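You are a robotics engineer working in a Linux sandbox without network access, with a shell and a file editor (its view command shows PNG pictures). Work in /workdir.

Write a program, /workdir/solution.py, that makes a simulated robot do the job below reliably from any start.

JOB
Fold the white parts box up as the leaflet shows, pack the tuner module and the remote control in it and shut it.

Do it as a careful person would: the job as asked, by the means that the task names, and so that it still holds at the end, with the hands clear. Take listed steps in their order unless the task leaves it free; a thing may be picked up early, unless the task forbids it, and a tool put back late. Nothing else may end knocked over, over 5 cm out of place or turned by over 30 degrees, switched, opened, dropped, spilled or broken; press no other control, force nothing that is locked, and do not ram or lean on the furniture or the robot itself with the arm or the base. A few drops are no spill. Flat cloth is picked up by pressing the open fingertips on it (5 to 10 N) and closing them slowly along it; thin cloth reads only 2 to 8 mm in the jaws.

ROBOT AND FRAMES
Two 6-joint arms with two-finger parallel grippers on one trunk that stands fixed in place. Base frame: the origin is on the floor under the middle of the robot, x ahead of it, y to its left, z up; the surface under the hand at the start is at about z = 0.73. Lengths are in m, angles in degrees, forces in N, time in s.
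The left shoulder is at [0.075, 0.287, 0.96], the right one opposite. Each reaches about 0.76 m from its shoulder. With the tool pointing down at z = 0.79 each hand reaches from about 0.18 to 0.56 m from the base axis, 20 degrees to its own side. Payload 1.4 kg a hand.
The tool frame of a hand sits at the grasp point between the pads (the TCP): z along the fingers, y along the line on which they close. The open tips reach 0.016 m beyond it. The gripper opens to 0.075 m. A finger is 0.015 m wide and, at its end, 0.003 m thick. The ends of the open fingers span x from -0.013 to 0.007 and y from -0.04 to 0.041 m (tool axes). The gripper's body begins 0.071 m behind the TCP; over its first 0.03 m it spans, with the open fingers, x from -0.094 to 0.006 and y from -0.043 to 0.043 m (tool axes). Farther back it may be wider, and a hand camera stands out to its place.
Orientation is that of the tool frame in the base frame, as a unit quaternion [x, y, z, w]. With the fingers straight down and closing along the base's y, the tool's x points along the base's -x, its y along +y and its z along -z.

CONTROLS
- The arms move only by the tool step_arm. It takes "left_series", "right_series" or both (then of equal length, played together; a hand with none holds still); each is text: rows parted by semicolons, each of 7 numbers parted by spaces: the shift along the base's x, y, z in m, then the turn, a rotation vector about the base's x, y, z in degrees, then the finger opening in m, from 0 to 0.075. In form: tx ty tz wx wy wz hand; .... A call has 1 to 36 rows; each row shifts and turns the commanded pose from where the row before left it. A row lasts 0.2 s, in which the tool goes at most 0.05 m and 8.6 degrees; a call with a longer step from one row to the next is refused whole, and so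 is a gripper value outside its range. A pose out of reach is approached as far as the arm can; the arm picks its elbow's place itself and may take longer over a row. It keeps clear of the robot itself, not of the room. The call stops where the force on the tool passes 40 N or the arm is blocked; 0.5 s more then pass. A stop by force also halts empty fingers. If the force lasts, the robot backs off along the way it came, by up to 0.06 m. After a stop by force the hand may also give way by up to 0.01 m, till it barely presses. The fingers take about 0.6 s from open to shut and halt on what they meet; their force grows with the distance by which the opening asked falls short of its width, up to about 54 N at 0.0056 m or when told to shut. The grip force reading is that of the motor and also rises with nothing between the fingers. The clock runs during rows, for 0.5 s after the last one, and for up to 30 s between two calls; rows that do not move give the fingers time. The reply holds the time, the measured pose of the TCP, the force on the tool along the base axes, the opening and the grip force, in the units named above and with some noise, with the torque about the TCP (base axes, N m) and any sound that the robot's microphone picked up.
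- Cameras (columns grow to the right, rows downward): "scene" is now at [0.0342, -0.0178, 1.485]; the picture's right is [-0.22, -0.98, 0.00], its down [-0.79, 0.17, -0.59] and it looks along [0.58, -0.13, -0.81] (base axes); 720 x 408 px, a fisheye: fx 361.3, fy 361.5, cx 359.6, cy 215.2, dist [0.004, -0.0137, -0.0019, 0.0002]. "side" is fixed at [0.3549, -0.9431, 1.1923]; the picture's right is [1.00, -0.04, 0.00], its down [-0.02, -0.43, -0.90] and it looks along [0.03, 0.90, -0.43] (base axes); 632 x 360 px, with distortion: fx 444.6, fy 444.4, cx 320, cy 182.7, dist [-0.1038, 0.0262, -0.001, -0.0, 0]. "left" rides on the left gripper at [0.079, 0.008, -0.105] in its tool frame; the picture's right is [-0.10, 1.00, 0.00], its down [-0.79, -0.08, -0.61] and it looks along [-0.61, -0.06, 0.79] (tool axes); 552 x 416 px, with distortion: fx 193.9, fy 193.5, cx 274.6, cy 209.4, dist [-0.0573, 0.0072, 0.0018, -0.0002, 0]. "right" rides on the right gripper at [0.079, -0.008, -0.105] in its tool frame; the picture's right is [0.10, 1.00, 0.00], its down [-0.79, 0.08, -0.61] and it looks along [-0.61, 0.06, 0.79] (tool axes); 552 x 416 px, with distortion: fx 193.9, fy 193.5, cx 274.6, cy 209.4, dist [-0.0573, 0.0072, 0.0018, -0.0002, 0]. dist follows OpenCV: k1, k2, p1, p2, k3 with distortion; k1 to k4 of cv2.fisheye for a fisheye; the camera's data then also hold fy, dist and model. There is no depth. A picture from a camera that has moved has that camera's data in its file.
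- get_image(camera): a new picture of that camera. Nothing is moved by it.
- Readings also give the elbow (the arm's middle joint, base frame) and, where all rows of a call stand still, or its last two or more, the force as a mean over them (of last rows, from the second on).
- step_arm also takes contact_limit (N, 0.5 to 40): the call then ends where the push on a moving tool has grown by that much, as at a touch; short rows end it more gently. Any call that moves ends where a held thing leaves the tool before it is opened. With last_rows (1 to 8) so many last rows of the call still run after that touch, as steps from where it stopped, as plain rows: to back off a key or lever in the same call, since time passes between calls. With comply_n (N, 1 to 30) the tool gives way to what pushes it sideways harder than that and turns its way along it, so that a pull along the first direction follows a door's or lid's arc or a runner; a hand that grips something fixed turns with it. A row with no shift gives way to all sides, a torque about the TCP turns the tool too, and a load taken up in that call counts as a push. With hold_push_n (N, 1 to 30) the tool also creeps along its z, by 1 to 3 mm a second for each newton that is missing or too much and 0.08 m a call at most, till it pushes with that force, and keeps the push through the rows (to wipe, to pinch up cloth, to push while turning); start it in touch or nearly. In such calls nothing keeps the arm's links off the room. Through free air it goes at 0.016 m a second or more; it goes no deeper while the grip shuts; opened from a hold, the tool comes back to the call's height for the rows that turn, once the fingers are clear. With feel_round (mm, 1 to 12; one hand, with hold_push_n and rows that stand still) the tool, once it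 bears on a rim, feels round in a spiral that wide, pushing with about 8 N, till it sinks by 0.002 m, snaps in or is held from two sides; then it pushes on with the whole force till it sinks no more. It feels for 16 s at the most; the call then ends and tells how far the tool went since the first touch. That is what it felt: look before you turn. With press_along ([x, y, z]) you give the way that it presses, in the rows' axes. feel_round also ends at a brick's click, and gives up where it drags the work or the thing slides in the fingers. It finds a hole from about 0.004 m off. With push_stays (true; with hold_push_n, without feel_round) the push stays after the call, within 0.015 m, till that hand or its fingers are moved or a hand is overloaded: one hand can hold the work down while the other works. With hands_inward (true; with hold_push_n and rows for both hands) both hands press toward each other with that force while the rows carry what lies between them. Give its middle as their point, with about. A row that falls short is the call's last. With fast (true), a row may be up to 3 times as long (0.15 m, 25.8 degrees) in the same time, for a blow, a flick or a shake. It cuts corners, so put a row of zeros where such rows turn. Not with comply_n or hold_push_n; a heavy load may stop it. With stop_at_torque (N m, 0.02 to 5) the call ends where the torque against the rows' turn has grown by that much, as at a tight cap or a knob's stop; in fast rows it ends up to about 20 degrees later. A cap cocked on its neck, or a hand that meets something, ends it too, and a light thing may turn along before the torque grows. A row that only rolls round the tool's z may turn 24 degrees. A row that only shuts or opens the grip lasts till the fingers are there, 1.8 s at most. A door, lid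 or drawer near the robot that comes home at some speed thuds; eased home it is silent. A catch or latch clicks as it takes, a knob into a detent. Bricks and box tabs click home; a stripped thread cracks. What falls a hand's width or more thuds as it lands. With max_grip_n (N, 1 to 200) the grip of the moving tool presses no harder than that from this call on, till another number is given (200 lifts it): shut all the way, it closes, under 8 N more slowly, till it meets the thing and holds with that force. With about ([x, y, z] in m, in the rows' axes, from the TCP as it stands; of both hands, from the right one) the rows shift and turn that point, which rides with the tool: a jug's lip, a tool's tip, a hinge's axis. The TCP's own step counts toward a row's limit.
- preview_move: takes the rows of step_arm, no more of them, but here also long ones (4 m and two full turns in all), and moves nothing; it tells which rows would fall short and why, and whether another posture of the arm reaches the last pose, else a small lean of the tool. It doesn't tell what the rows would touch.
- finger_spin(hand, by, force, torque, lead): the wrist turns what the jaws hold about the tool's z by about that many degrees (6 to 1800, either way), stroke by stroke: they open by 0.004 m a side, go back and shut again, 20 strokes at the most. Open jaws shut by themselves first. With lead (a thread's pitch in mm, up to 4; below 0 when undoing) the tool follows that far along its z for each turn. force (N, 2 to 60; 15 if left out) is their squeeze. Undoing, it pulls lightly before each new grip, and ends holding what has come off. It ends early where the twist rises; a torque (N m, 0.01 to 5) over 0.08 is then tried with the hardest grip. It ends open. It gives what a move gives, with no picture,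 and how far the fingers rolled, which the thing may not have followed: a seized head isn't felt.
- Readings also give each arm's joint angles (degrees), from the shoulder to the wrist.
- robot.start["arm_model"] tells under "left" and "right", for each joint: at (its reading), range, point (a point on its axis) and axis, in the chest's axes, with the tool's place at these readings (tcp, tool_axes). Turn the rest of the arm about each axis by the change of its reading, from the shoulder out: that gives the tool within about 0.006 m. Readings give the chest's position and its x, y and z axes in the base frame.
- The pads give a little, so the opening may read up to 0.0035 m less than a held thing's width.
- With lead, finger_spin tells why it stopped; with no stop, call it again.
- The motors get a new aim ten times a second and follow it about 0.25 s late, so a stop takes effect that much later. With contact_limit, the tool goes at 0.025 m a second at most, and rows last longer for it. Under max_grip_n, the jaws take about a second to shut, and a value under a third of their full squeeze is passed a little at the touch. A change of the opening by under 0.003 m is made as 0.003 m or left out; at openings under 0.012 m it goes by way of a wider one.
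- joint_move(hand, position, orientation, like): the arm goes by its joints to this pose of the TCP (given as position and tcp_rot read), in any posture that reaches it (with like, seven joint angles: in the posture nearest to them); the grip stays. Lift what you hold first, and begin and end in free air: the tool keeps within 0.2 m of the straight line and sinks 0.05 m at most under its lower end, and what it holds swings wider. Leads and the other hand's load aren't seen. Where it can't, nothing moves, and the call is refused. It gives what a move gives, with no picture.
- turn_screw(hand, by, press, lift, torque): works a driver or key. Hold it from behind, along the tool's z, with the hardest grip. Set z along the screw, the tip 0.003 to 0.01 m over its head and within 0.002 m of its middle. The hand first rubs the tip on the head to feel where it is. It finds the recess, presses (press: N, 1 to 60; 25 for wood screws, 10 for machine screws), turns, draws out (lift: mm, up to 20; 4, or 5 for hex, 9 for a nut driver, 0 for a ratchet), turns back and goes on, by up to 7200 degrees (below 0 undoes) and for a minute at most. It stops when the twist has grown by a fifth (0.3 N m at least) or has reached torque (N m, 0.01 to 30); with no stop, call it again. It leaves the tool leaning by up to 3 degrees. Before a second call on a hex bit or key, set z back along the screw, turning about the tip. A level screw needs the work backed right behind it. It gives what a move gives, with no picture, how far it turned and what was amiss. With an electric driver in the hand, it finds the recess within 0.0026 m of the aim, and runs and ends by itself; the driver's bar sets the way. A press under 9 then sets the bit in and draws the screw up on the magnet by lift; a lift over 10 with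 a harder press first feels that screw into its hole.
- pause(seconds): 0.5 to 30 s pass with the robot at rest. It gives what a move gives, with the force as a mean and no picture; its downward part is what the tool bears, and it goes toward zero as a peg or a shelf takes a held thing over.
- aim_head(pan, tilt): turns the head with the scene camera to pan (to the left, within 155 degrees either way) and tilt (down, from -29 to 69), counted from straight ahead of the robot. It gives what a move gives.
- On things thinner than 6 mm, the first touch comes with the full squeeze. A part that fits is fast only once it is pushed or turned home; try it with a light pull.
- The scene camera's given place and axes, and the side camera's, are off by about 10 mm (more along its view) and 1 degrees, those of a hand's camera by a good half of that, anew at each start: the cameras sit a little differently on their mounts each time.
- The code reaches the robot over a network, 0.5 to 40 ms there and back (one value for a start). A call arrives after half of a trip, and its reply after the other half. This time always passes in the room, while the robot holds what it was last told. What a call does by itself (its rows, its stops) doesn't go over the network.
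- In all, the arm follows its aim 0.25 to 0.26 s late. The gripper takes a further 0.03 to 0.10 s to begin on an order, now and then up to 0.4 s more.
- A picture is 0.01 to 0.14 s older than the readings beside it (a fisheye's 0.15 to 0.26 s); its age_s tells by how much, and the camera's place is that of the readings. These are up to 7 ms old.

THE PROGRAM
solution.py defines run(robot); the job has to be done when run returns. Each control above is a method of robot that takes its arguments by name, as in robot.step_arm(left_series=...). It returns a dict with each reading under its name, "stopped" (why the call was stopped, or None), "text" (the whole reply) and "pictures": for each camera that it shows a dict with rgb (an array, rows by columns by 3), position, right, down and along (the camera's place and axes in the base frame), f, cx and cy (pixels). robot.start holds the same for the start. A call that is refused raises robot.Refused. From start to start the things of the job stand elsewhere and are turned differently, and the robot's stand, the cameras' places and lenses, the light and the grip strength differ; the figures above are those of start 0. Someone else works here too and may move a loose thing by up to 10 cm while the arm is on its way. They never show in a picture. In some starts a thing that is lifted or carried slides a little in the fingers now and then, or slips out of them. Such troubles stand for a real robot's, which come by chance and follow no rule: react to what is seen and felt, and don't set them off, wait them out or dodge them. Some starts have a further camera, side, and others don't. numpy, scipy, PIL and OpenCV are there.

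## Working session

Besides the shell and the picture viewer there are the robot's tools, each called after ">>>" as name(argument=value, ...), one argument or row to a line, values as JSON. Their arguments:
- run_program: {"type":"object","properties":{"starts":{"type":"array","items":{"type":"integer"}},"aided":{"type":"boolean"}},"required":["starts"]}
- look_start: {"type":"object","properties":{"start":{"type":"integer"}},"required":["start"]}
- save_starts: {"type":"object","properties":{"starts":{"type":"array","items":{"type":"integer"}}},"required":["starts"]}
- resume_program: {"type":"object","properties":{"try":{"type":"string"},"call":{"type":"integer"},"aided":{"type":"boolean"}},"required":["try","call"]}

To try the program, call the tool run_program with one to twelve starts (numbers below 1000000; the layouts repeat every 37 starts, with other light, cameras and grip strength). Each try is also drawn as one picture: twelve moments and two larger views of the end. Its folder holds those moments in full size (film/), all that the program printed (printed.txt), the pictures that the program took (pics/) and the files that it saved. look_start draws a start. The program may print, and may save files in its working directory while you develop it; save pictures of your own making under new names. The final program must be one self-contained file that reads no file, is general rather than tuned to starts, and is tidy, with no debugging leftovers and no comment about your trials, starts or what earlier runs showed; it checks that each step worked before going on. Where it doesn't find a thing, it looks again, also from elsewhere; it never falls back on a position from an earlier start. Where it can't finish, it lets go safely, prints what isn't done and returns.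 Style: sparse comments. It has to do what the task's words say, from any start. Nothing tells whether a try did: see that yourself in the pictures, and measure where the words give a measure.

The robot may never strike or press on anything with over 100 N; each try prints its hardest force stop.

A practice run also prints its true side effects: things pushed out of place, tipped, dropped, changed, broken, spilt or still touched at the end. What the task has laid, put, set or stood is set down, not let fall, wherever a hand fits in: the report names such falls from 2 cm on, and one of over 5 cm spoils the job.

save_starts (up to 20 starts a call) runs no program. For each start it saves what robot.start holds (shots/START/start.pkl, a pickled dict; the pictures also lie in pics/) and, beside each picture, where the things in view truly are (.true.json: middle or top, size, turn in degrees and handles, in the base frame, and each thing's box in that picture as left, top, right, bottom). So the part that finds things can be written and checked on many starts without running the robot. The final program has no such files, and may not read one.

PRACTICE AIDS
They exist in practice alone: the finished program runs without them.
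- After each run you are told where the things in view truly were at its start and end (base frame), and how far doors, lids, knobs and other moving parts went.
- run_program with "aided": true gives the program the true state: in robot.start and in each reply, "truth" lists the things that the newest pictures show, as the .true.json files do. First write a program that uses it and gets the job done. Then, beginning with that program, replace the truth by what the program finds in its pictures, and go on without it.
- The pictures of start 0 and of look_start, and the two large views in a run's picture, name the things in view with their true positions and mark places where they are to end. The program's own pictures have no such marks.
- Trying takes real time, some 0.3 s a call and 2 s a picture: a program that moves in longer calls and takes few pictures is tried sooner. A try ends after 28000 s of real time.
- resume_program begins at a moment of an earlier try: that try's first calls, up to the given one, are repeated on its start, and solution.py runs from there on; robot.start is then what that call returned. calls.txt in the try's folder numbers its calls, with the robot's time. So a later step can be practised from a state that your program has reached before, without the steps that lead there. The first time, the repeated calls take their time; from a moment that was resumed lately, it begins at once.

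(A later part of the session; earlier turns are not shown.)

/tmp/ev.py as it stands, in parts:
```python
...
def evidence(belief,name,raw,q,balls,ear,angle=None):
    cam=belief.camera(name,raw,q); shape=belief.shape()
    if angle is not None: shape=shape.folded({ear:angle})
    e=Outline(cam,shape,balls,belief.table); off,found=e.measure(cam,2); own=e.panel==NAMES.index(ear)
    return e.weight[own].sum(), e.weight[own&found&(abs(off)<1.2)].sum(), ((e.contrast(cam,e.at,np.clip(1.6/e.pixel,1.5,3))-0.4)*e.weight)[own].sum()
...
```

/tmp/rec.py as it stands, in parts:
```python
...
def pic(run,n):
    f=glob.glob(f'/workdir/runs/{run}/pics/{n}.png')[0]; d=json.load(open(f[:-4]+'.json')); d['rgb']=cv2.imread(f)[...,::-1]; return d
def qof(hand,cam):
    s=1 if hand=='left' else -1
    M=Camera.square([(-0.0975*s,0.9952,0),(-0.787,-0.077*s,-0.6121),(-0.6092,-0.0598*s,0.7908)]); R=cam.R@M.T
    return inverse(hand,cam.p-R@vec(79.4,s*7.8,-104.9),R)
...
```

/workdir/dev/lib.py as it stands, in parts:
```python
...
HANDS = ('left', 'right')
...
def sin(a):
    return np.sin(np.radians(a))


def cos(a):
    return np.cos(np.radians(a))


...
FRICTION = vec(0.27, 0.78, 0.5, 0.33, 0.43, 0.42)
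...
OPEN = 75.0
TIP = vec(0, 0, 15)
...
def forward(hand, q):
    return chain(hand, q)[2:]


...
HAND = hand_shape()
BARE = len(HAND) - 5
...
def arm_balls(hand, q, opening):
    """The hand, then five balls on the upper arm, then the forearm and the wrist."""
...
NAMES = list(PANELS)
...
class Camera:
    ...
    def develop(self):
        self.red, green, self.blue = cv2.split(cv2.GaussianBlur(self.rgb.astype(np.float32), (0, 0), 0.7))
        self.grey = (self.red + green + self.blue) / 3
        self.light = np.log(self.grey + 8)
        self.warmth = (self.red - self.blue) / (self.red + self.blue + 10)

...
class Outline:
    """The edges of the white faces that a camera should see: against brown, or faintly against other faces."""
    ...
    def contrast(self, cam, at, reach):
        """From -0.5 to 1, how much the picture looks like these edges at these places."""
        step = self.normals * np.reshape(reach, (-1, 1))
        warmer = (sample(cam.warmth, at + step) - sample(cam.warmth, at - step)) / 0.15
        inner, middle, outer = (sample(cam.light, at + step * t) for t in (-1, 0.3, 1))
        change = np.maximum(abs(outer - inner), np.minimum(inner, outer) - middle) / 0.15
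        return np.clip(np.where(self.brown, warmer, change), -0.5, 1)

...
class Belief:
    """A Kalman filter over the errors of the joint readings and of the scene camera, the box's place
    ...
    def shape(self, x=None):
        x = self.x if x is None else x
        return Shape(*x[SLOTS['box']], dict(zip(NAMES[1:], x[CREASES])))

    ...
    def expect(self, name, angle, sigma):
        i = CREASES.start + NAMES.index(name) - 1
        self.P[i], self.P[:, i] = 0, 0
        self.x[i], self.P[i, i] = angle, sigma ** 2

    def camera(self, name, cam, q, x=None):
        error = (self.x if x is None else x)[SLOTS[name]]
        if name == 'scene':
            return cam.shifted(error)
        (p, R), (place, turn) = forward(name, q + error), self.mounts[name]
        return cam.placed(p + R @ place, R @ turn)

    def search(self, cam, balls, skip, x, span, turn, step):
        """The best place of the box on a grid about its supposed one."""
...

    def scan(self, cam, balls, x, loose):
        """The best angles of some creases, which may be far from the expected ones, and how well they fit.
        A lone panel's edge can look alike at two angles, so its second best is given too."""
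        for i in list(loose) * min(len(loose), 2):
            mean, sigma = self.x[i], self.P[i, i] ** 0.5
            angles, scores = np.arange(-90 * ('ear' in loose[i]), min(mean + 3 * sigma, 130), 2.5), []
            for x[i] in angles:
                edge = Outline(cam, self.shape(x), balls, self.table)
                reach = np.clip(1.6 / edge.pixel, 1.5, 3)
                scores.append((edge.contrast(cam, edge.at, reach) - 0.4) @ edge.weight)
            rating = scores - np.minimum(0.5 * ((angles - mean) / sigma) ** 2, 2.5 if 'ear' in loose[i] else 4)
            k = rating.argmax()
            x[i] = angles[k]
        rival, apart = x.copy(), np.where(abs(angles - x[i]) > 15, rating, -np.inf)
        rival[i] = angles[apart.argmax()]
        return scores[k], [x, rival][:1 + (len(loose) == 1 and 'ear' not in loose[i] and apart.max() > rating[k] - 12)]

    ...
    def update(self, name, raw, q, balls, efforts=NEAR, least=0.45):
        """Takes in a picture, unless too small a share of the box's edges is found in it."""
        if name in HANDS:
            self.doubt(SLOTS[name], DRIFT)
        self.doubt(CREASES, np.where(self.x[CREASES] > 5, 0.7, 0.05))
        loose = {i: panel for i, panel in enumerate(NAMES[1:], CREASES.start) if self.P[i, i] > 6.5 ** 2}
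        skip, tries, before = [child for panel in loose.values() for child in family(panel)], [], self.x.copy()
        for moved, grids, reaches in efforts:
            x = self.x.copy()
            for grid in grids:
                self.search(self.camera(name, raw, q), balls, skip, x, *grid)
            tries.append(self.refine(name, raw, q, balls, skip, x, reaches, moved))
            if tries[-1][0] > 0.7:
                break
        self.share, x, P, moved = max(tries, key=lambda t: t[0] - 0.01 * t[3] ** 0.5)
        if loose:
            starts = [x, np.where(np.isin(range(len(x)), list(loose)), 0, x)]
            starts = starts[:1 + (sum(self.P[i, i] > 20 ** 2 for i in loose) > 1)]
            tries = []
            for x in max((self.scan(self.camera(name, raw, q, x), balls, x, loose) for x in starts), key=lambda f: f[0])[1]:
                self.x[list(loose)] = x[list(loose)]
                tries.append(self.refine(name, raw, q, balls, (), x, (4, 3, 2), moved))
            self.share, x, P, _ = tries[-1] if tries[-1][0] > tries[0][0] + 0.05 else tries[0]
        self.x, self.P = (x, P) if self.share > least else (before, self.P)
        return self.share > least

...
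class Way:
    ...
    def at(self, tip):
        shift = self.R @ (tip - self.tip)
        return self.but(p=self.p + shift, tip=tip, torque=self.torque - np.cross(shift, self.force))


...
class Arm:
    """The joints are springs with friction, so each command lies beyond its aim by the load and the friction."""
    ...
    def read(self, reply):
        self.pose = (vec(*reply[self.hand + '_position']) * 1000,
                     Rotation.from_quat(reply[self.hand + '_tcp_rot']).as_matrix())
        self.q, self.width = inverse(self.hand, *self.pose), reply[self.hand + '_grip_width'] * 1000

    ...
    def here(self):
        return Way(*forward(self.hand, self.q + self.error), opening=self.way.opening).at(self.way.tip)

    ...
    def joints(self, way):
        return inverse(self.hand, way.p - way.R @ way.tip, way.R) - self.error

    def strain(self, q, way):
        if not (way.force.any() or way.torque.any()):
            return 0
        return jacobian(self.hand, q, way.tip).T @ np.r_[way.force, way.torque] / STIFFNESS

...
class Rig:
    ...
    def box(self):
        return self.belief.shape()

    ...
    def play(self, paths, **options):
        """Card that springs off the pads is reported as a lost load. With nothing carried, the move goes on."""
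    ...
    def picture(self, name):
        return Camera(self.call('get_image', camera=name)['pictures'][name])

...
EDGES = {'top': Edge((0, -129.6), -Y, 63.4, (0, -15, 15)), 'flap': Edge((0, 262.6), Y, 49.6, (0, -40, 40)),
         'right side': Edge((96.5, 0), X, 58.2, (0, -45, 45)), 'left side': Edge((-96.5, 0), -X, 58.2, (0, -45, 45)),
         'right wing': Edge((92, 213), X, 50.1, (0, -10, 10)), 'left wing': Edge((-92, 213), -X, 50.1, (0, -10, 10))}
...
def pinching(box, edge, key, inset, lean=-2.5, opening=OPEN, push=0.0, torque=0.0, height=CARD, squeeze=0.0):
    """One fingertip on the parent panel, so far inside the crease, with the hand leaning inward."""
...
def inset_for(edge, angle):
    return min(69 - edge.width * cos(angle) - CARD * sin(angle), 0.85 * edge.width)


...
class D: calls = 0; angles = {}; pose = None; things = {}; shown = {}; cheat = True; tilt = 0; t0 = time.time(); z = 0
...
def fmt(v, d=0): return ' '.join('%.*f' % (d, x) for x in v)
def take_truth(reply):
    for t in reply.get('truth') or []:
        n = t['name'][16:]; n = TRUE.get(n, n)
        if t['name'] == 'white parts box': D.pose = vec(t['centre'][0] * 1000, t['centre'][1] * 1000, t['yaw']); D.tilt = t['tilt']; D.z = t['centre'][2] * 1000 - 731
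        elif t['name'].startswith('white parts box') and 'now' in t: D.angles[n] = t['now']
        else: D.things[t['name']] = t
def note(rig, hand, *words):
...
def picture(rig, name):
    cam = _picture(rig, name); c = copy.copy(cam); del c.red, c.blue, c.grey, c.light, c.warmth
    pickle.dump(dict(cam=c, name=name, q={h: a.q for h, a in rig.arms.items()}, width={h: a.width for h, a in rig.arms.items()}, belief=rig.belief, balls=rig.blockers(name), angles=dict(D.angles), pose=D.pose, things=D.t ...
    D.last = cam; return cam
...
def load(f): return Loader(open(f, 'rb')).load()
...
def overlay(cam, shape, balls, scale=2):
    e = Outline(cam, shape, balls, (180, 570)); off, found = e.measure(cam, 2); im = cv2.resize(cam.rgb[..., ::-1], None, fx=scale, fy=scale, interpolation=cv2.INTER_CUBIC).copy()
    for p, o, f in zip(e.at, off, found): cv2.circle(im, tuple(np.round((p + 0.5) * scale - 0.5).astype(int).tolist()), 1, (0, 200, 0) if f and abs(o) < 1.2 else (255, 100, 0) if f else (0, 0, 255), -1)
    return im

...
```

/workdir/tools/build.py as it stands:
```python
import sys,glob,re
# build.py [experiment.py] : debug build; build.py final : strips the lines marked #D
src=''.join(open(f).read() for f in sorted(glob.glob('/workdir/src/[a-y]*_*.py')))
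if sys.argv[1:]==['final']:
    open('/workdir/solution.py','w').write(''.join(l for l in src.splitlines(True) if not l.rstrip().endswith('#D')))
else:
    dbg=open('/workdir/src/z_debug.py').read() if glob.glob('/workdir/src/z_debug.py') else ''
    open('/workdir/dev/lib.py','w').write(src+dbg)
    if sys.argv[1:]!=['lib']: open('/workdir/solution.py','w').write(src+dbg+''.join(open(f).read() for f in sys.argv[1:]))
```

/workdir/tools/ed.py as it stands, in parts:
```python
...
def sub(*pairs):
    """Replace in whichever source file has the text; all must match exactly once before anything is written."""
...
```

View /workdir/view/a.png

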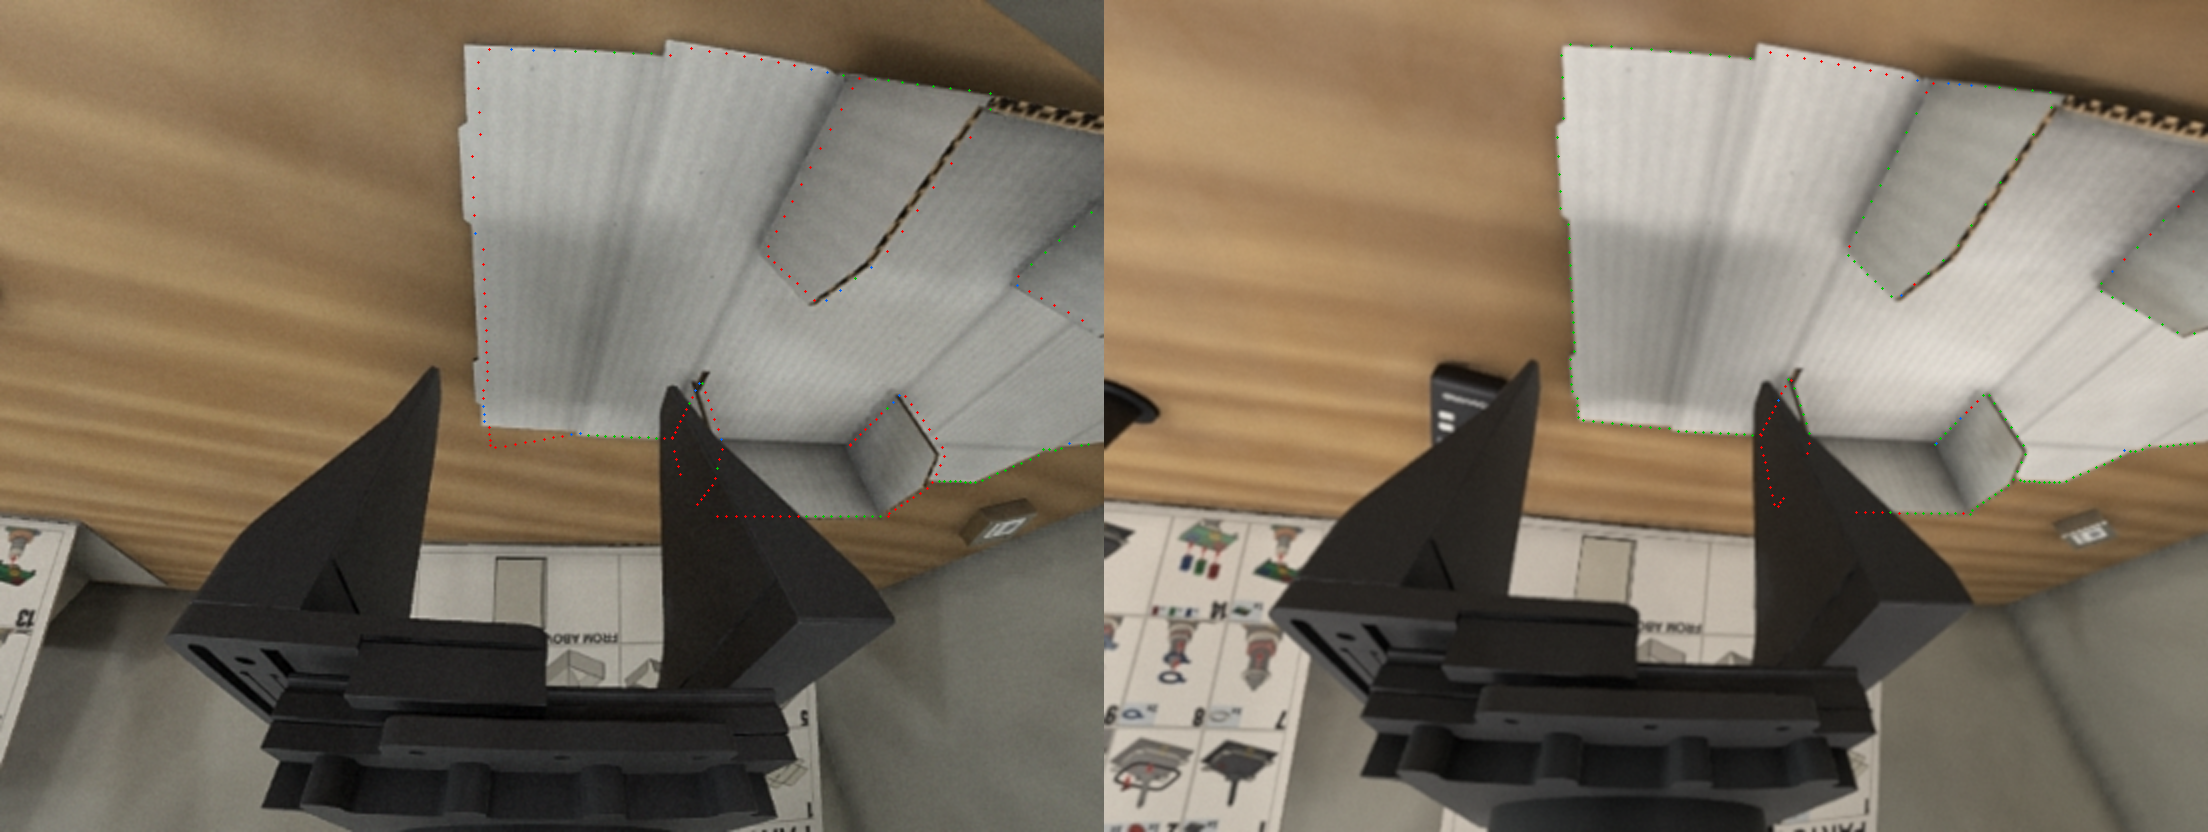

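```bash
cd /workdir; cat > /tmp/g.py <<'EOF'
import sys,re,glob,os
sys.path.insert(0,'/workdir/dev')
from lib import *
_scan=Belief.scan
def scan(self,cam,balls,x,loose):
    for i in loose:
        y=x.copy(); out=[]
        for y[i] in np.arange(-10,45,2.5):
            e=Outline(cam,self.shape(y),balls,self.table); out.append('%.0f:%.0f'%(y[i],(e.contrast(cam,e.at,np.clip(1.6/e.pixel,1.5,3))-0.4)@e.weight))
        print(*out)
    return _scan(self,cam,balls,x,loose)
Belief.scan=scan
_ref=Belief.refine
def ref(self,*a):
    r=_ref(self,*a); A=self.shape(r[1]).angles; print('refine %.2f'%r[0],r[1][18:21],r[1][6:12],'%.1f %.1f %.1f'%(A['front'],A['top'],A['inner'])); return r
Belief.refine=ref
ims=[]
for run in ('079_start183','079_start181'):
    b,(h,cam,q,_)=load(f'/tmp/{run}.pkl'); balls=np.delete(arm_balls(h,q+b.x[6:12],75),np.s_[BARE:len(HAND)],0)
    print(b.mounts['right'][0]); b.update(h,cam,q,balls,least=0.58); ims.append(overlay(b.camera(h,cam,q),b.shape(),balls)[:500,300:])
for f in ('076_start136','080_start183'):
    L=open(f'runs/{f}/log.txt').read(); n=int(re.search(r'(\d+) == bend the top',L)[1])
    P=load([g for g in sorted(glob.glob(f'runs/{f}/p_*_right.pkl')) if int(g.split('/')[-1][2:5])>n][0]); P['cam'].develop(); b=P['belief']; q=P['q']['right']
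    print(b.mounts['right'][0],P['angles']['front'],P['angles']['top'],P['angles']['inner']); b.update('right',P['cam'],q,P['balls']); ims.append(overlay(b.camera('right',P['cam'],q),b.shape(),P['balls'])[:500,300:])
cv2.imwrite('view/a.png',np.vstack([np.hstack(ims[:2]),np.hstack(ims[2:])]))
EOF
python /tmp/g.py
```

```text
[ 71.   -8.1 -93.6]
refine 0.75 [377.2   4.9  12.5] [0.2 1.  1.1 5.1 0.6 0.5] -0.1 8.5 8.5
-10:72 -8:71 -5:68 -2:65 0:64 2:64 5:64 8:63 10:62 12:62 15:58 18:51 20:48 22:46 25:44 28:43 30:42 32:42 35:41 38:41 40:40 42:39
refine 0.63 [377.6   5.5  12.6] [0.2 1.  1.  5.2 0.6 0.5] -0.1 8.8 7.6
[ 70.7  -7.3 -97.1]
refine 0.73 [373.7  30.    3.9] [-0.   0.9  0.3  3.2  1.3 -0.3] -0.0 8.5 8.5
-10:70 -8:70 -5:67 -2:64 0:62 2:60 5:59 8:58 10:56 12:55 15:50 18:43 20:39 22:36 25:34 28:32 30:32 32:31 35:31 38:31 40:31 42:31
refine 0.80 [374.5  30.4   4. ] [-0.   1.   0.2  3.3  1.4 -0.3] -0.0 7.5 -9.1
[  81.3   -7.1 -100.8] 0.1 0.5 0.1
refine 0.71 [366.8 -45.8   8. ] [-3.   0.5  0.3  2.6  1.6 -0.4] 0.3 -0.3 -0.2
[ 71.   -8.1 -93.6] -0.0 0.9 0.9
refine 0.62 [364.6  16.9  -7.3] [-2.1  1.9 -0.4  5.9  1.3  2. ] 0.4 0.1 0.2
refine 0.61 [365.   16.3  -7.4] [-2.1  1.8 -0.4  5.9  1.3  2. ] 0.4 0.1 0.2
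refine 0.61 [365.2  16.2  -7.4] [-2.2  1.8 -0.4  5.9  1.3  2. ] 0.4 0.1 0.2
refine 0.61 [365.2  16.2  -7.4] [-2.2  1.8 -0.4  5.9  1.3  2. ] 0.4 0.1 0.2
-10:29 -8:28 -5:29 -2:29 0:29 2:29 5:29 8:29 10:29 12:28 15:28 18:27 20:29 22:29 25:29 28:28 30:28 32:28 35:28 38:28 40:28 42:28
refine 0.63 [364.6  16.9  -7.3] [-2.1  1.9 -0.4  5.9  1.3  2. ] 0.4 0.1 0.2
```

View /workdir/view/a.png

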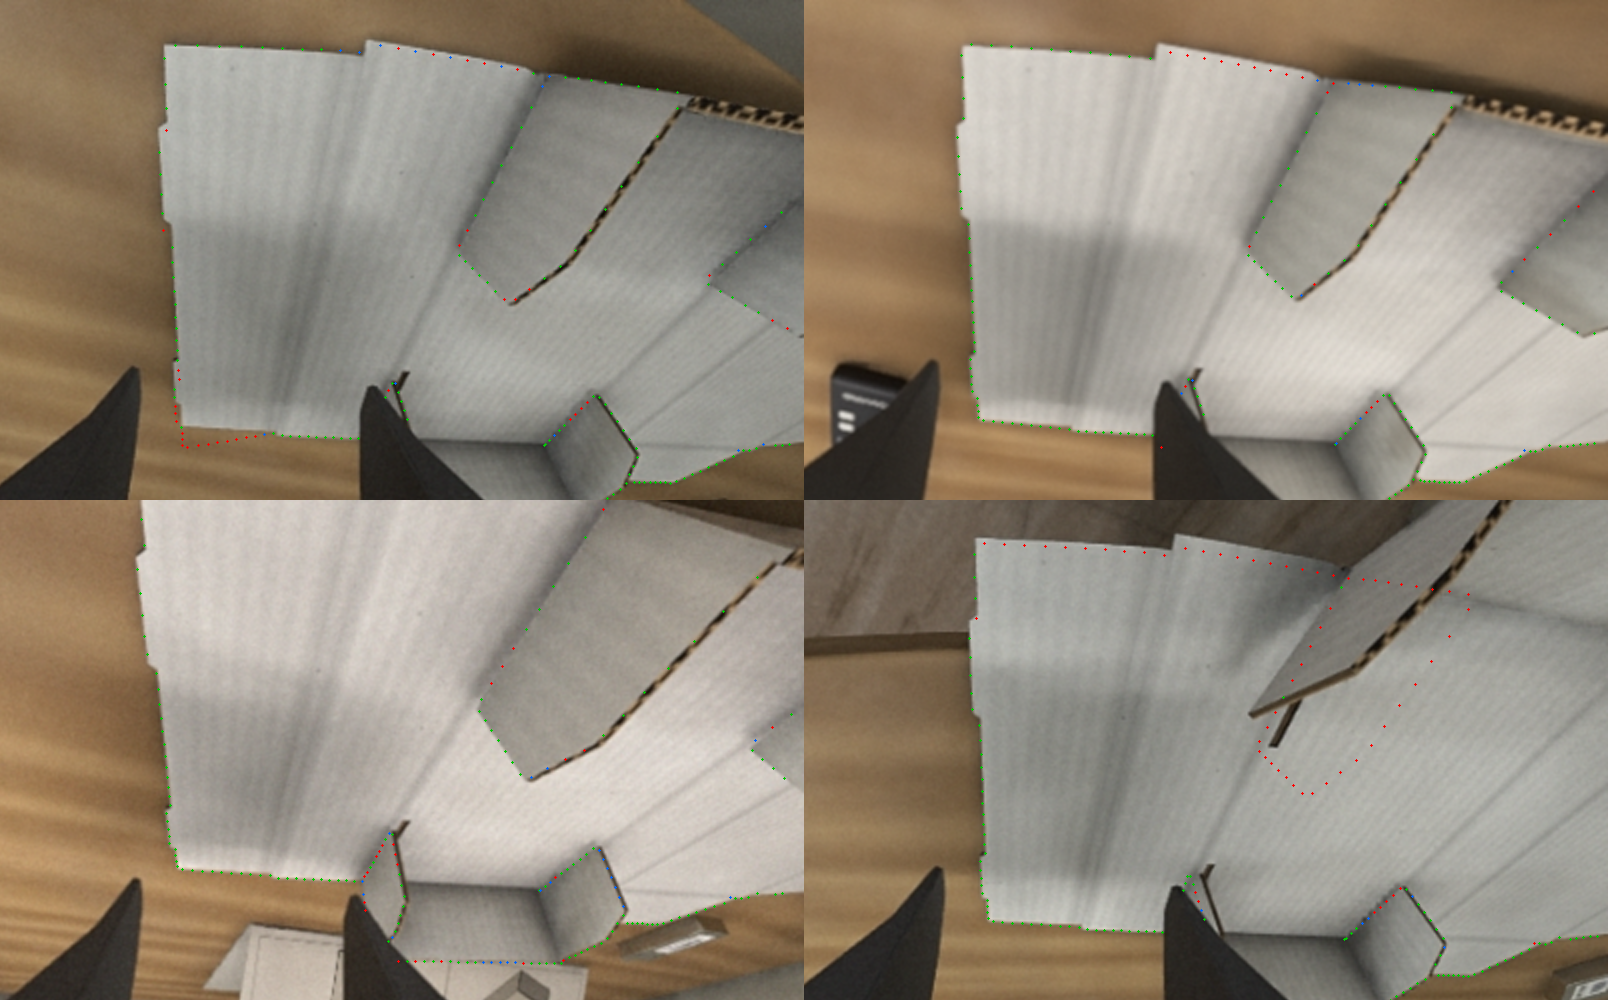

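```bash
cd /workdir; cp dev/lib.py dev/lib_old.py; PYTHONPATH=tools python - <<'EOF'
from ed import sub
sub(('''    def scan(self, cam, balls, x, loose):''','''    def evidence(self, cam, balls, x):
        """The edges that the picture bears out, less those that it doesn't. Unseen edges count for nothing."""
        edge = Outline(cam, self.shape(x), balls, self.table)
        return (edge.contrast(cam, edge.at, np.clip(1.6 / edge.pixel, 1.5, 3)) - 0.4) @ edge.weight

    def scan(self, cam, balls, x, loose):'''),
('''            angles, scores = np.arange(-90 * ('ear' in loose[i]), min(mean + 3 * sigma, 130), 2.5), []
            for x[i] in angles:
                edge = Outline(cam, self.shape(x), balls, self.table)
                reach = np.clip(1.6 / edge.pixel, 1.5, 3)
                scores.append((edge.contrast(cam, edge.at, reach) - 0.4) @ edge.weight)
''','''            low = -90 if 'ear' in loose[i] else -min(self.shape(x).angles['top'], 10) * (loose[i] == 'inner')
            angles, scores = np.arange(low, min(mean + 3 * sigma, 130), 2.5), []
            for x[i] in angles:
                scores.append(self.evidence(cam, balls, x))
'''),
('''            self.share, x, P, _ = tries[-1] if tries[-1][0] > tries[0][0] + 0.05 else tries[0]
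''','''            first, rival = (self.evidence(self.camera(name, raw, q, tries[k][1]), balls, tries[k][1]) for k in (0, -1))
            self.share, x, P, _ = tries[-1] if rival > first + 3 else tries[0]
'''))
EOF
python tools/build.py lib; cat > /tmp/reg3.py <<'EOF'
import sys,os; sys.path.insert(0,'/workdir/dev'); os.environ['OMP_NUM_THREADS']='1'
exec('from %s import *'%sys.argv[1])
import glob
from multiprocessing import Pool
def one(f):
    try: P=load(f)
    except Exception: return
    B=P['belief']
    if P['name']=='scene' or not P['angles'] or not hasattr(B,'table') or len(B.x)!=35: return
    loose=[n for i,n in enumerate(NAMES[1:],21) if B.P[i,i]>6.5**2]
    if len(loose)!=1 or 'ear' in loose[0]: return
    cam=P['cam']; cam.develop(); seen=[]; ref=Belief.refine; mean=B.shape().angles[loose[0]]
    def spy(self,*a):
        r=ref(self,*a)
        if a[4]==():
            e=Outline(self.camera(a[0],a[1],a[2],r[1]),self.shape(r[1]),a[3],self.table); c=self.camera(a[0],a[1],a[2],r[1])
            seen.append((r[0],B.shape(r[1]).angles[loose[0]],e.weight.sum(),(e.contrast(c,e.at,np.clip(1.6/e.pixel,1.5,3))-0.4)@e.weight))
        return r
    Belief.refine=spy; B.update(P['name'],cam,P['q'][P['name']],P['balls'],least=0.42); Belief.refine=ref
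    t=P['angles'].get(loose[0],0); a=B.shape().angles[loose[0]]
    if loose[0]=='inner': t+=P['angles'].get('top',0); a+=B.shape().angles['top']
    return f[5:],loose[0],t,a,seen,mean
if __name__=='__main__':
    R=[r for r in Pool(2).map(one,sorted(glob.glob('runs/07[0-8]*/p_*.pkl')+glob.glob('runs/06[5-9]*/p_*.pkl')+glob.glob('runs/080*/p_*.pkl')),chunksize=20) if r]
    pickle.dump(R,open('/tmp/reg3_%s.pkl'%sys.argv[1],'wb'))
    print(len(R),'with rival',sum(len(r[4])>1 for r in R))
    for f,n,t,a,seen,mean in R:
        if abs(t-a)>6 or len(seen)>1 and (seen[1][0]>seen[0][0] or seen[1][3]>seen[0][3]-3): print(f,n,'true',t,'bel %.0f mean %.0f'%(a,mean),' | '.join('%.2f@%.0f w%.0f e%.0f'%s for s in seen))
EOF
(python /tmp/reg3.py lib > /tmp/reg3_new.txt 2>&1 &) ; cat > /tmp/g.py <<'EOF'
import sys; sys.path.insert(0,'/tmp')
from rec import *
for run,n in (('079_start183','274_right'),('079_start181','259_right')):
    b,_=load(f'/tmp/{run}.pkl'); cam=Camera(pic(run,n)); q=qof('right',cam); box=b.shape(); p,R=forward('right',q+b.x[6:12])
    print(q,[((p+R@(TIP+(x,y,0))-box.origin)@box.axes) for y in (37.5,-37.5) for x in (6,-6)]); print(box.axes.T@R*100)
EOF
python /tmp/g.py; sed -n 110,160p src/a_arm.py
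```

```text
[ 21.6  34.9 109.1  16.5  88.3   9. ] [array([ -15.1, -124.8,   17.8]), array([  -3.4, -125. ,   20.4]), array([ -15.2, -199.7,   14. ]), array([  -3.4, -199.9,   16.5])]
[[-97.7   0.1  21.3]
 [  1.2  99.9   5. ]
 [-21.3   5.2 -97.6]]
[ 27.1  32.4 115.   16.3  91.1  23. ] [array([ -16.8, -124.5,   14.6]), array([  -5. , -124.5,   17.1]), array([ -16.3, -199.4,   11.5]), array([  -4.5, -199.4,   14. ])]
[[-97.8  -0.6  20.7]
 [  0.2  99.9   4.1]
 [-20.7   4.1 -97.7]]
    sway = np.degrees(np.arcsin(np.clip(-L[1, 2], -1, 1)))
    return vec(s * yaw, shoulder, elbow, pitch - shoulder - elbow, 90 + s * sway, s * azimuth((L[1, 1], L[1, 0])))


def jacobian(hand, q, tip=ZERO):
    points, axes, p, R = chain(hand, q)
    return np.c_[np.cross(axes, p + R @ tip - points), axes].T


def hand_shape():
    """Balls that cover a gripper: place, radius, and which finger they ride on. The camera comes last."""
    balls = []
    for z, r, xs in ((11, 4, (2, -2)), (3, 5, (1, -7)), (-8, 7, (0, -10, -17)), (-22, 9, (-2, -16, -29)),
                     (-40, 11, (-4, -24, -44)), (-58, 13, (-7, -30, -55, -78))):
        balls += [(x, s * r * 0.8, z, r, s) for x in xs for s in (1, -1)]
    balls += [(x, y, -76, 14, 0) for x in (-8, -44, -80) for y in (-32, 0, 32)]
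    balls += [(-44, 0, z, 35, 0) for z in (-105, -135, -165)] + [(-86, 0, -98, 17, 0)]
    balls += [(x, 0, -122, 10, 0) for x in (5, 25, 45, 65)] + [(88, 0, -119, 24, 0)]
    return np.array(balls, float)


HAND = hand_shape()
BARE = len(HAND) - 5


def hand_balls(p, R, opening):
    return np.c_[p + (HAND[:, :3] + np.outer(HAND[:, 4], Y * opening / 2)) @ R.T, HAND[:, 3]]


def arm_balls(hand, q, opening):
    """The hand, then five balls on the upper arm, then the forearm and the wrist."""
    (_, shoulder, elbow, wrist, cross, _), axes, p, R = chain(hand, q)
    u = np.linspace(0, 1, 7)[:, None]
    root = elbow + rot(axes[1] * (q[1] + q[2])) @ (np.cross(axes[1], Z) * -60 + Z * 30)
    motor = cross - np.outer((40, 68), axes[4] * axes[0][2])
    links = np.r_[shoulder + (elbow - shoulder) * u[2:], root + (wrist - root) * u, motor]
    return np.r_[hand_balls(p, R, opening), np.c_[links, [42] * 5 + [52, 54, 54, 48, 40, 38, 48, 35, 40]]]


def gap(a, b):
    return (cdist(a[:, :3], b[:, :3]) - a[:, 3:] - b[:, 3]).min()


def chest_gap(balls):
    ahead, off = balls[:, 0] - 180, np.maximum(820 - balls[:, 2], balls[:, 2] - 890)
    return (np.hypot(np.maximum(ahead, 0), np.maximum(off, 0)) - balls[:, 3]).min()


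def attitude(camera, toward=0, tilt=0):
    """Fingers down, the camera's side toward one azimuth and the hand's top tilted toward another."""
    return rot(rot(Z * toward) @ Y * tilt) @ rot(Z * (camera + 180)) @ DOWN
```

```bash
cd /workdir; cat > exp/e.py <<'EOF'
def run(robot):
    sys.stdout = open('log.txt', 'w', buffering=1)
    import types; sys.modules.setdefault(Rig.__module__, types.SimpleNamespace(**globals()))
    rig = Rig.__new__(Rig); rig.robot, rig.reply, rig.heard, rig.table, rig.carrying, rig.failed = robot, robot.start, '', None, None, set()
    rig.belief = load('/tmp/079_start183.pkl')[0]; rig.belief.expect('top', 0, 0.3); rig.belief.expect('inner', 0, 0.3)
    rig.arms = {h: Arm(h, rig.belief, robot.start) for h in HANDS}; take_truth(robot.start)
    print(robot.start['text'])
    hand, name, key, aim, most = 'right', 'top', (-15, -1, 12), 17, 28
    arm = rig.arms[hand]; box, edge = rig.box, EDGES[name]; angle, width = 0, edge.width; inset = inset_for(edge, 0)
    def way(*state, **more): return pinching(box, edge, key, inset, *state, **more)
    def opening(lean, angle): return inset * cos(lean) + width * cos(angle - lean) + 1.5
    def carried(lean): return lean + np.degrees(np.arcsin(min((width * sin(angle) + inset * sin(lean)) / width, 1))) - 0.001
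    def show(tag):
        rig.picture(hand); w = arm.here()
        note(rig, hand, tag, 'tips', *[fmt((w.at(TIP + (6, y * arm.width / 2, 0)).p - box.origin) @ box.axes, 1) + ';' for y in (1, -1)], rig.reply['right_grip_force'], D.angles['top'], D.angles['inner'], D.angles['front'])
    arm.way = way(-2.5, OPEN, 22, -500)
    q = arm.joints(arm.way); arm.command = forward(hand, q + arm.strain(q, arm.way) + FRICTION * np.sign(arm.strain(q, arm.way)))
    show('pressed'); rig.picture('scene')
    rig.play({hand: [way(-2.5, opening(0, 0), 22, -500, squeeze=7)] * 2}); show('bite')
    end = opening(most, carried(most)) - 4
    for lean in np.linspace(-2.5, most, 6)[1:]:
        span = max(opening(lean, carried(lean)), end)
        rig.play({hand: [way(lean, span, 20, 250, squeeze=min(9, span - end + 5))]}); show('lean %.0f' % lean)
EOF
python tools/build.py exp/e.py; cat runs/079_start183/calls.txt | head -3
```

```text
1 2.9 s step_arm
2 4.1 s aim_head
3 5.2 s pause
```

>>> resume_program(
  try="079_start183",
  call=237,
  aided=true,
)

```text
start 183: the program ran to its end; ended at 485 s after 14 calls; force stops 0; side effects: parts box front is still touched; picture: runs/081_start183/film.png
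truly, at the start (base frame, m): white parts box middle [0.495, -0.036, 0.731], turned 12.0 degrees; tuner module middle [0.559, 0.385, 0.738], turned 132.0 degrees; white parts box inside top [0.495, -0.034, 0.733], turned 12.0 degrees; remote control middle [0.509, -0.469, 0.738], turned -153.0 degrees; white parts box left front ear middle [0.393, -0.158, 0.731], turned to -0.0 degrees (shut 90.0, open 0.0); white parts box left lid wing middle [0.341, 0.135, 0.731], turned to 0.0 degrees (shut 90.0, open 0.0); white parts box inner wall middle [0.53, -0.197, 0.731], turned to -0.0 degrees (shut 90.0, open 0.0); white parts box wall top middle [0.523, -0.166, 0.731], turned to -0.0 degrees (shut 90.0, open 0.0); white parts box left back ear middle [0.352, 0.033, 0.731], turned to 0.0 degrees (shut 90.0, open 0.0); white parts box front wall middle [0.516, -0.135, 0.731], turned to -0.0 degrees (shut 90.0, open 0.0); white parts box left side middle [0.372, -0.063, 0.731], turned to 0.0 degrees (shut 90.0, open 0.0); white parts box lid middle [0.453, 0.156, 0.731], turned to -0.0 degrees (shut 90.0, open 0.0); white parts box back wall middle [0.474, 0.062, 0.731], turned to -0.0 degrees (shut 90.0, open 0.0); white parts box lid flap middle [0.434, 0.245, 0.731], turned to -0.0 degrees (shut 90.0, open 0.0); white parts box right front ear middle [0.638, -0.105, 0.731], turned to -0.0 degrees (shut 90.0, open 0.0); white parts box right lid wing middle [0.564, 0.183, 0.731], turned to 0.0 degrees (shut 90.0, open 0.0)
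truly, at the end (base frame, m): white parts box middle [0.409, 0.007, 0.732], turned 11.0 degrees; tuner module middle [0.559, 0.385, 0.738], turned 132.0 degrees; white parts box inside top [0.409, 0.008, 0.733], turned 11.0 degrees; remote control middle [0.509, -0.469, 0.738], turned -153.0 degrees; white parts box wall top middle [0.435, -0.124, 0.731], turned to 0.5 degrees (shut 90.0, open 0.0); white parts box inner wall middle [0.441, -0.155, 0.731], turned to -0.4 degrees (shut 90.0, open 0.0); white parts box front wall middle [0.429, -0.092, 0.731], turned to -0.1 degrees (shut 90.0, open 0.0); white parts box left front ear middle [0.356, -0.075, 0.762], turned to 86.5 degrees (shut 90.0, open 0.0); white parts box right front ear middle [0.491, -0.05, 0.763], turned to 84.3 degrees (shut 90.0, open 0.0); white parts box left side middle [0.313, -0.012, 0.761], turned to 87.2 degrees (shut 90.0, open 0.0); white parts box right side middle [0.506, 0.026, 0.761], turned to 85.6 degrees (shut 90.0, open 0.0); white parts box left back ear middle [0.33, 0.057, 0.762], turned to 97.1 degrees (shut 90.0, open 0.0); white parts box lid flap middle [0.354, 0.289, 0.732], turned to 0.1 degrees (shut 90.0, open 0.0); white parts box right back ear middle [0.466, 0.082, 0.763], turned to 99.6 degrees (shut 90.0, open 0.0); white parts box back wall middle [0.39, 0.106, 0.732], turned to 0.0 degrees (shut 90.0, open 0.0); white parts box lid middle [0.372, 0.199, 0.732], turned to -0.0 degrees (shut 90.0, open 0.0)
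truly, parts that move: white parts box left front ear turns from 90 (shut) to 0 (open) degrees: -0 at the start, -23.3 to 146.4 on the way, 86.5 at the end; white parts box left lid wing turns from 90 (shut) to 0 (open) degrees: 0 at the start, 0 to 0.1 on the way, 0.1 at the end; white parts box inner wall turns from 90 (shut) to 0 (open) degrees: -0 at the start, -0.4 to 9.5 on the way, -0.4 at the end; white parts box wall top turns from 90 (shut) to 0 (open) degrees: -0 at the start, -0.2 to 10.4 on the way, 0.5 at the end; white parts box left back ear turns from 90 (shut) to 0 (open) degrees: 0 at the start, -23.5 to 163.5 on the way, 97.1 at the end; white parts box front wall turns from 90 (shut) to 0 (open) degrees: -0 at the start, -0.1 to 1.3 on the way, -0.1 at the end; white parts box left side turns from 90 (shut) to 0 (open) degrees: 0 at the start, 0 to 146.3 on the way, 87.2 at the end; white parts box lid turns from 90 (shut) to 0 (open) degrees: -0 at the start, -0.3 to 0.3 on the way, -0 at the end
```

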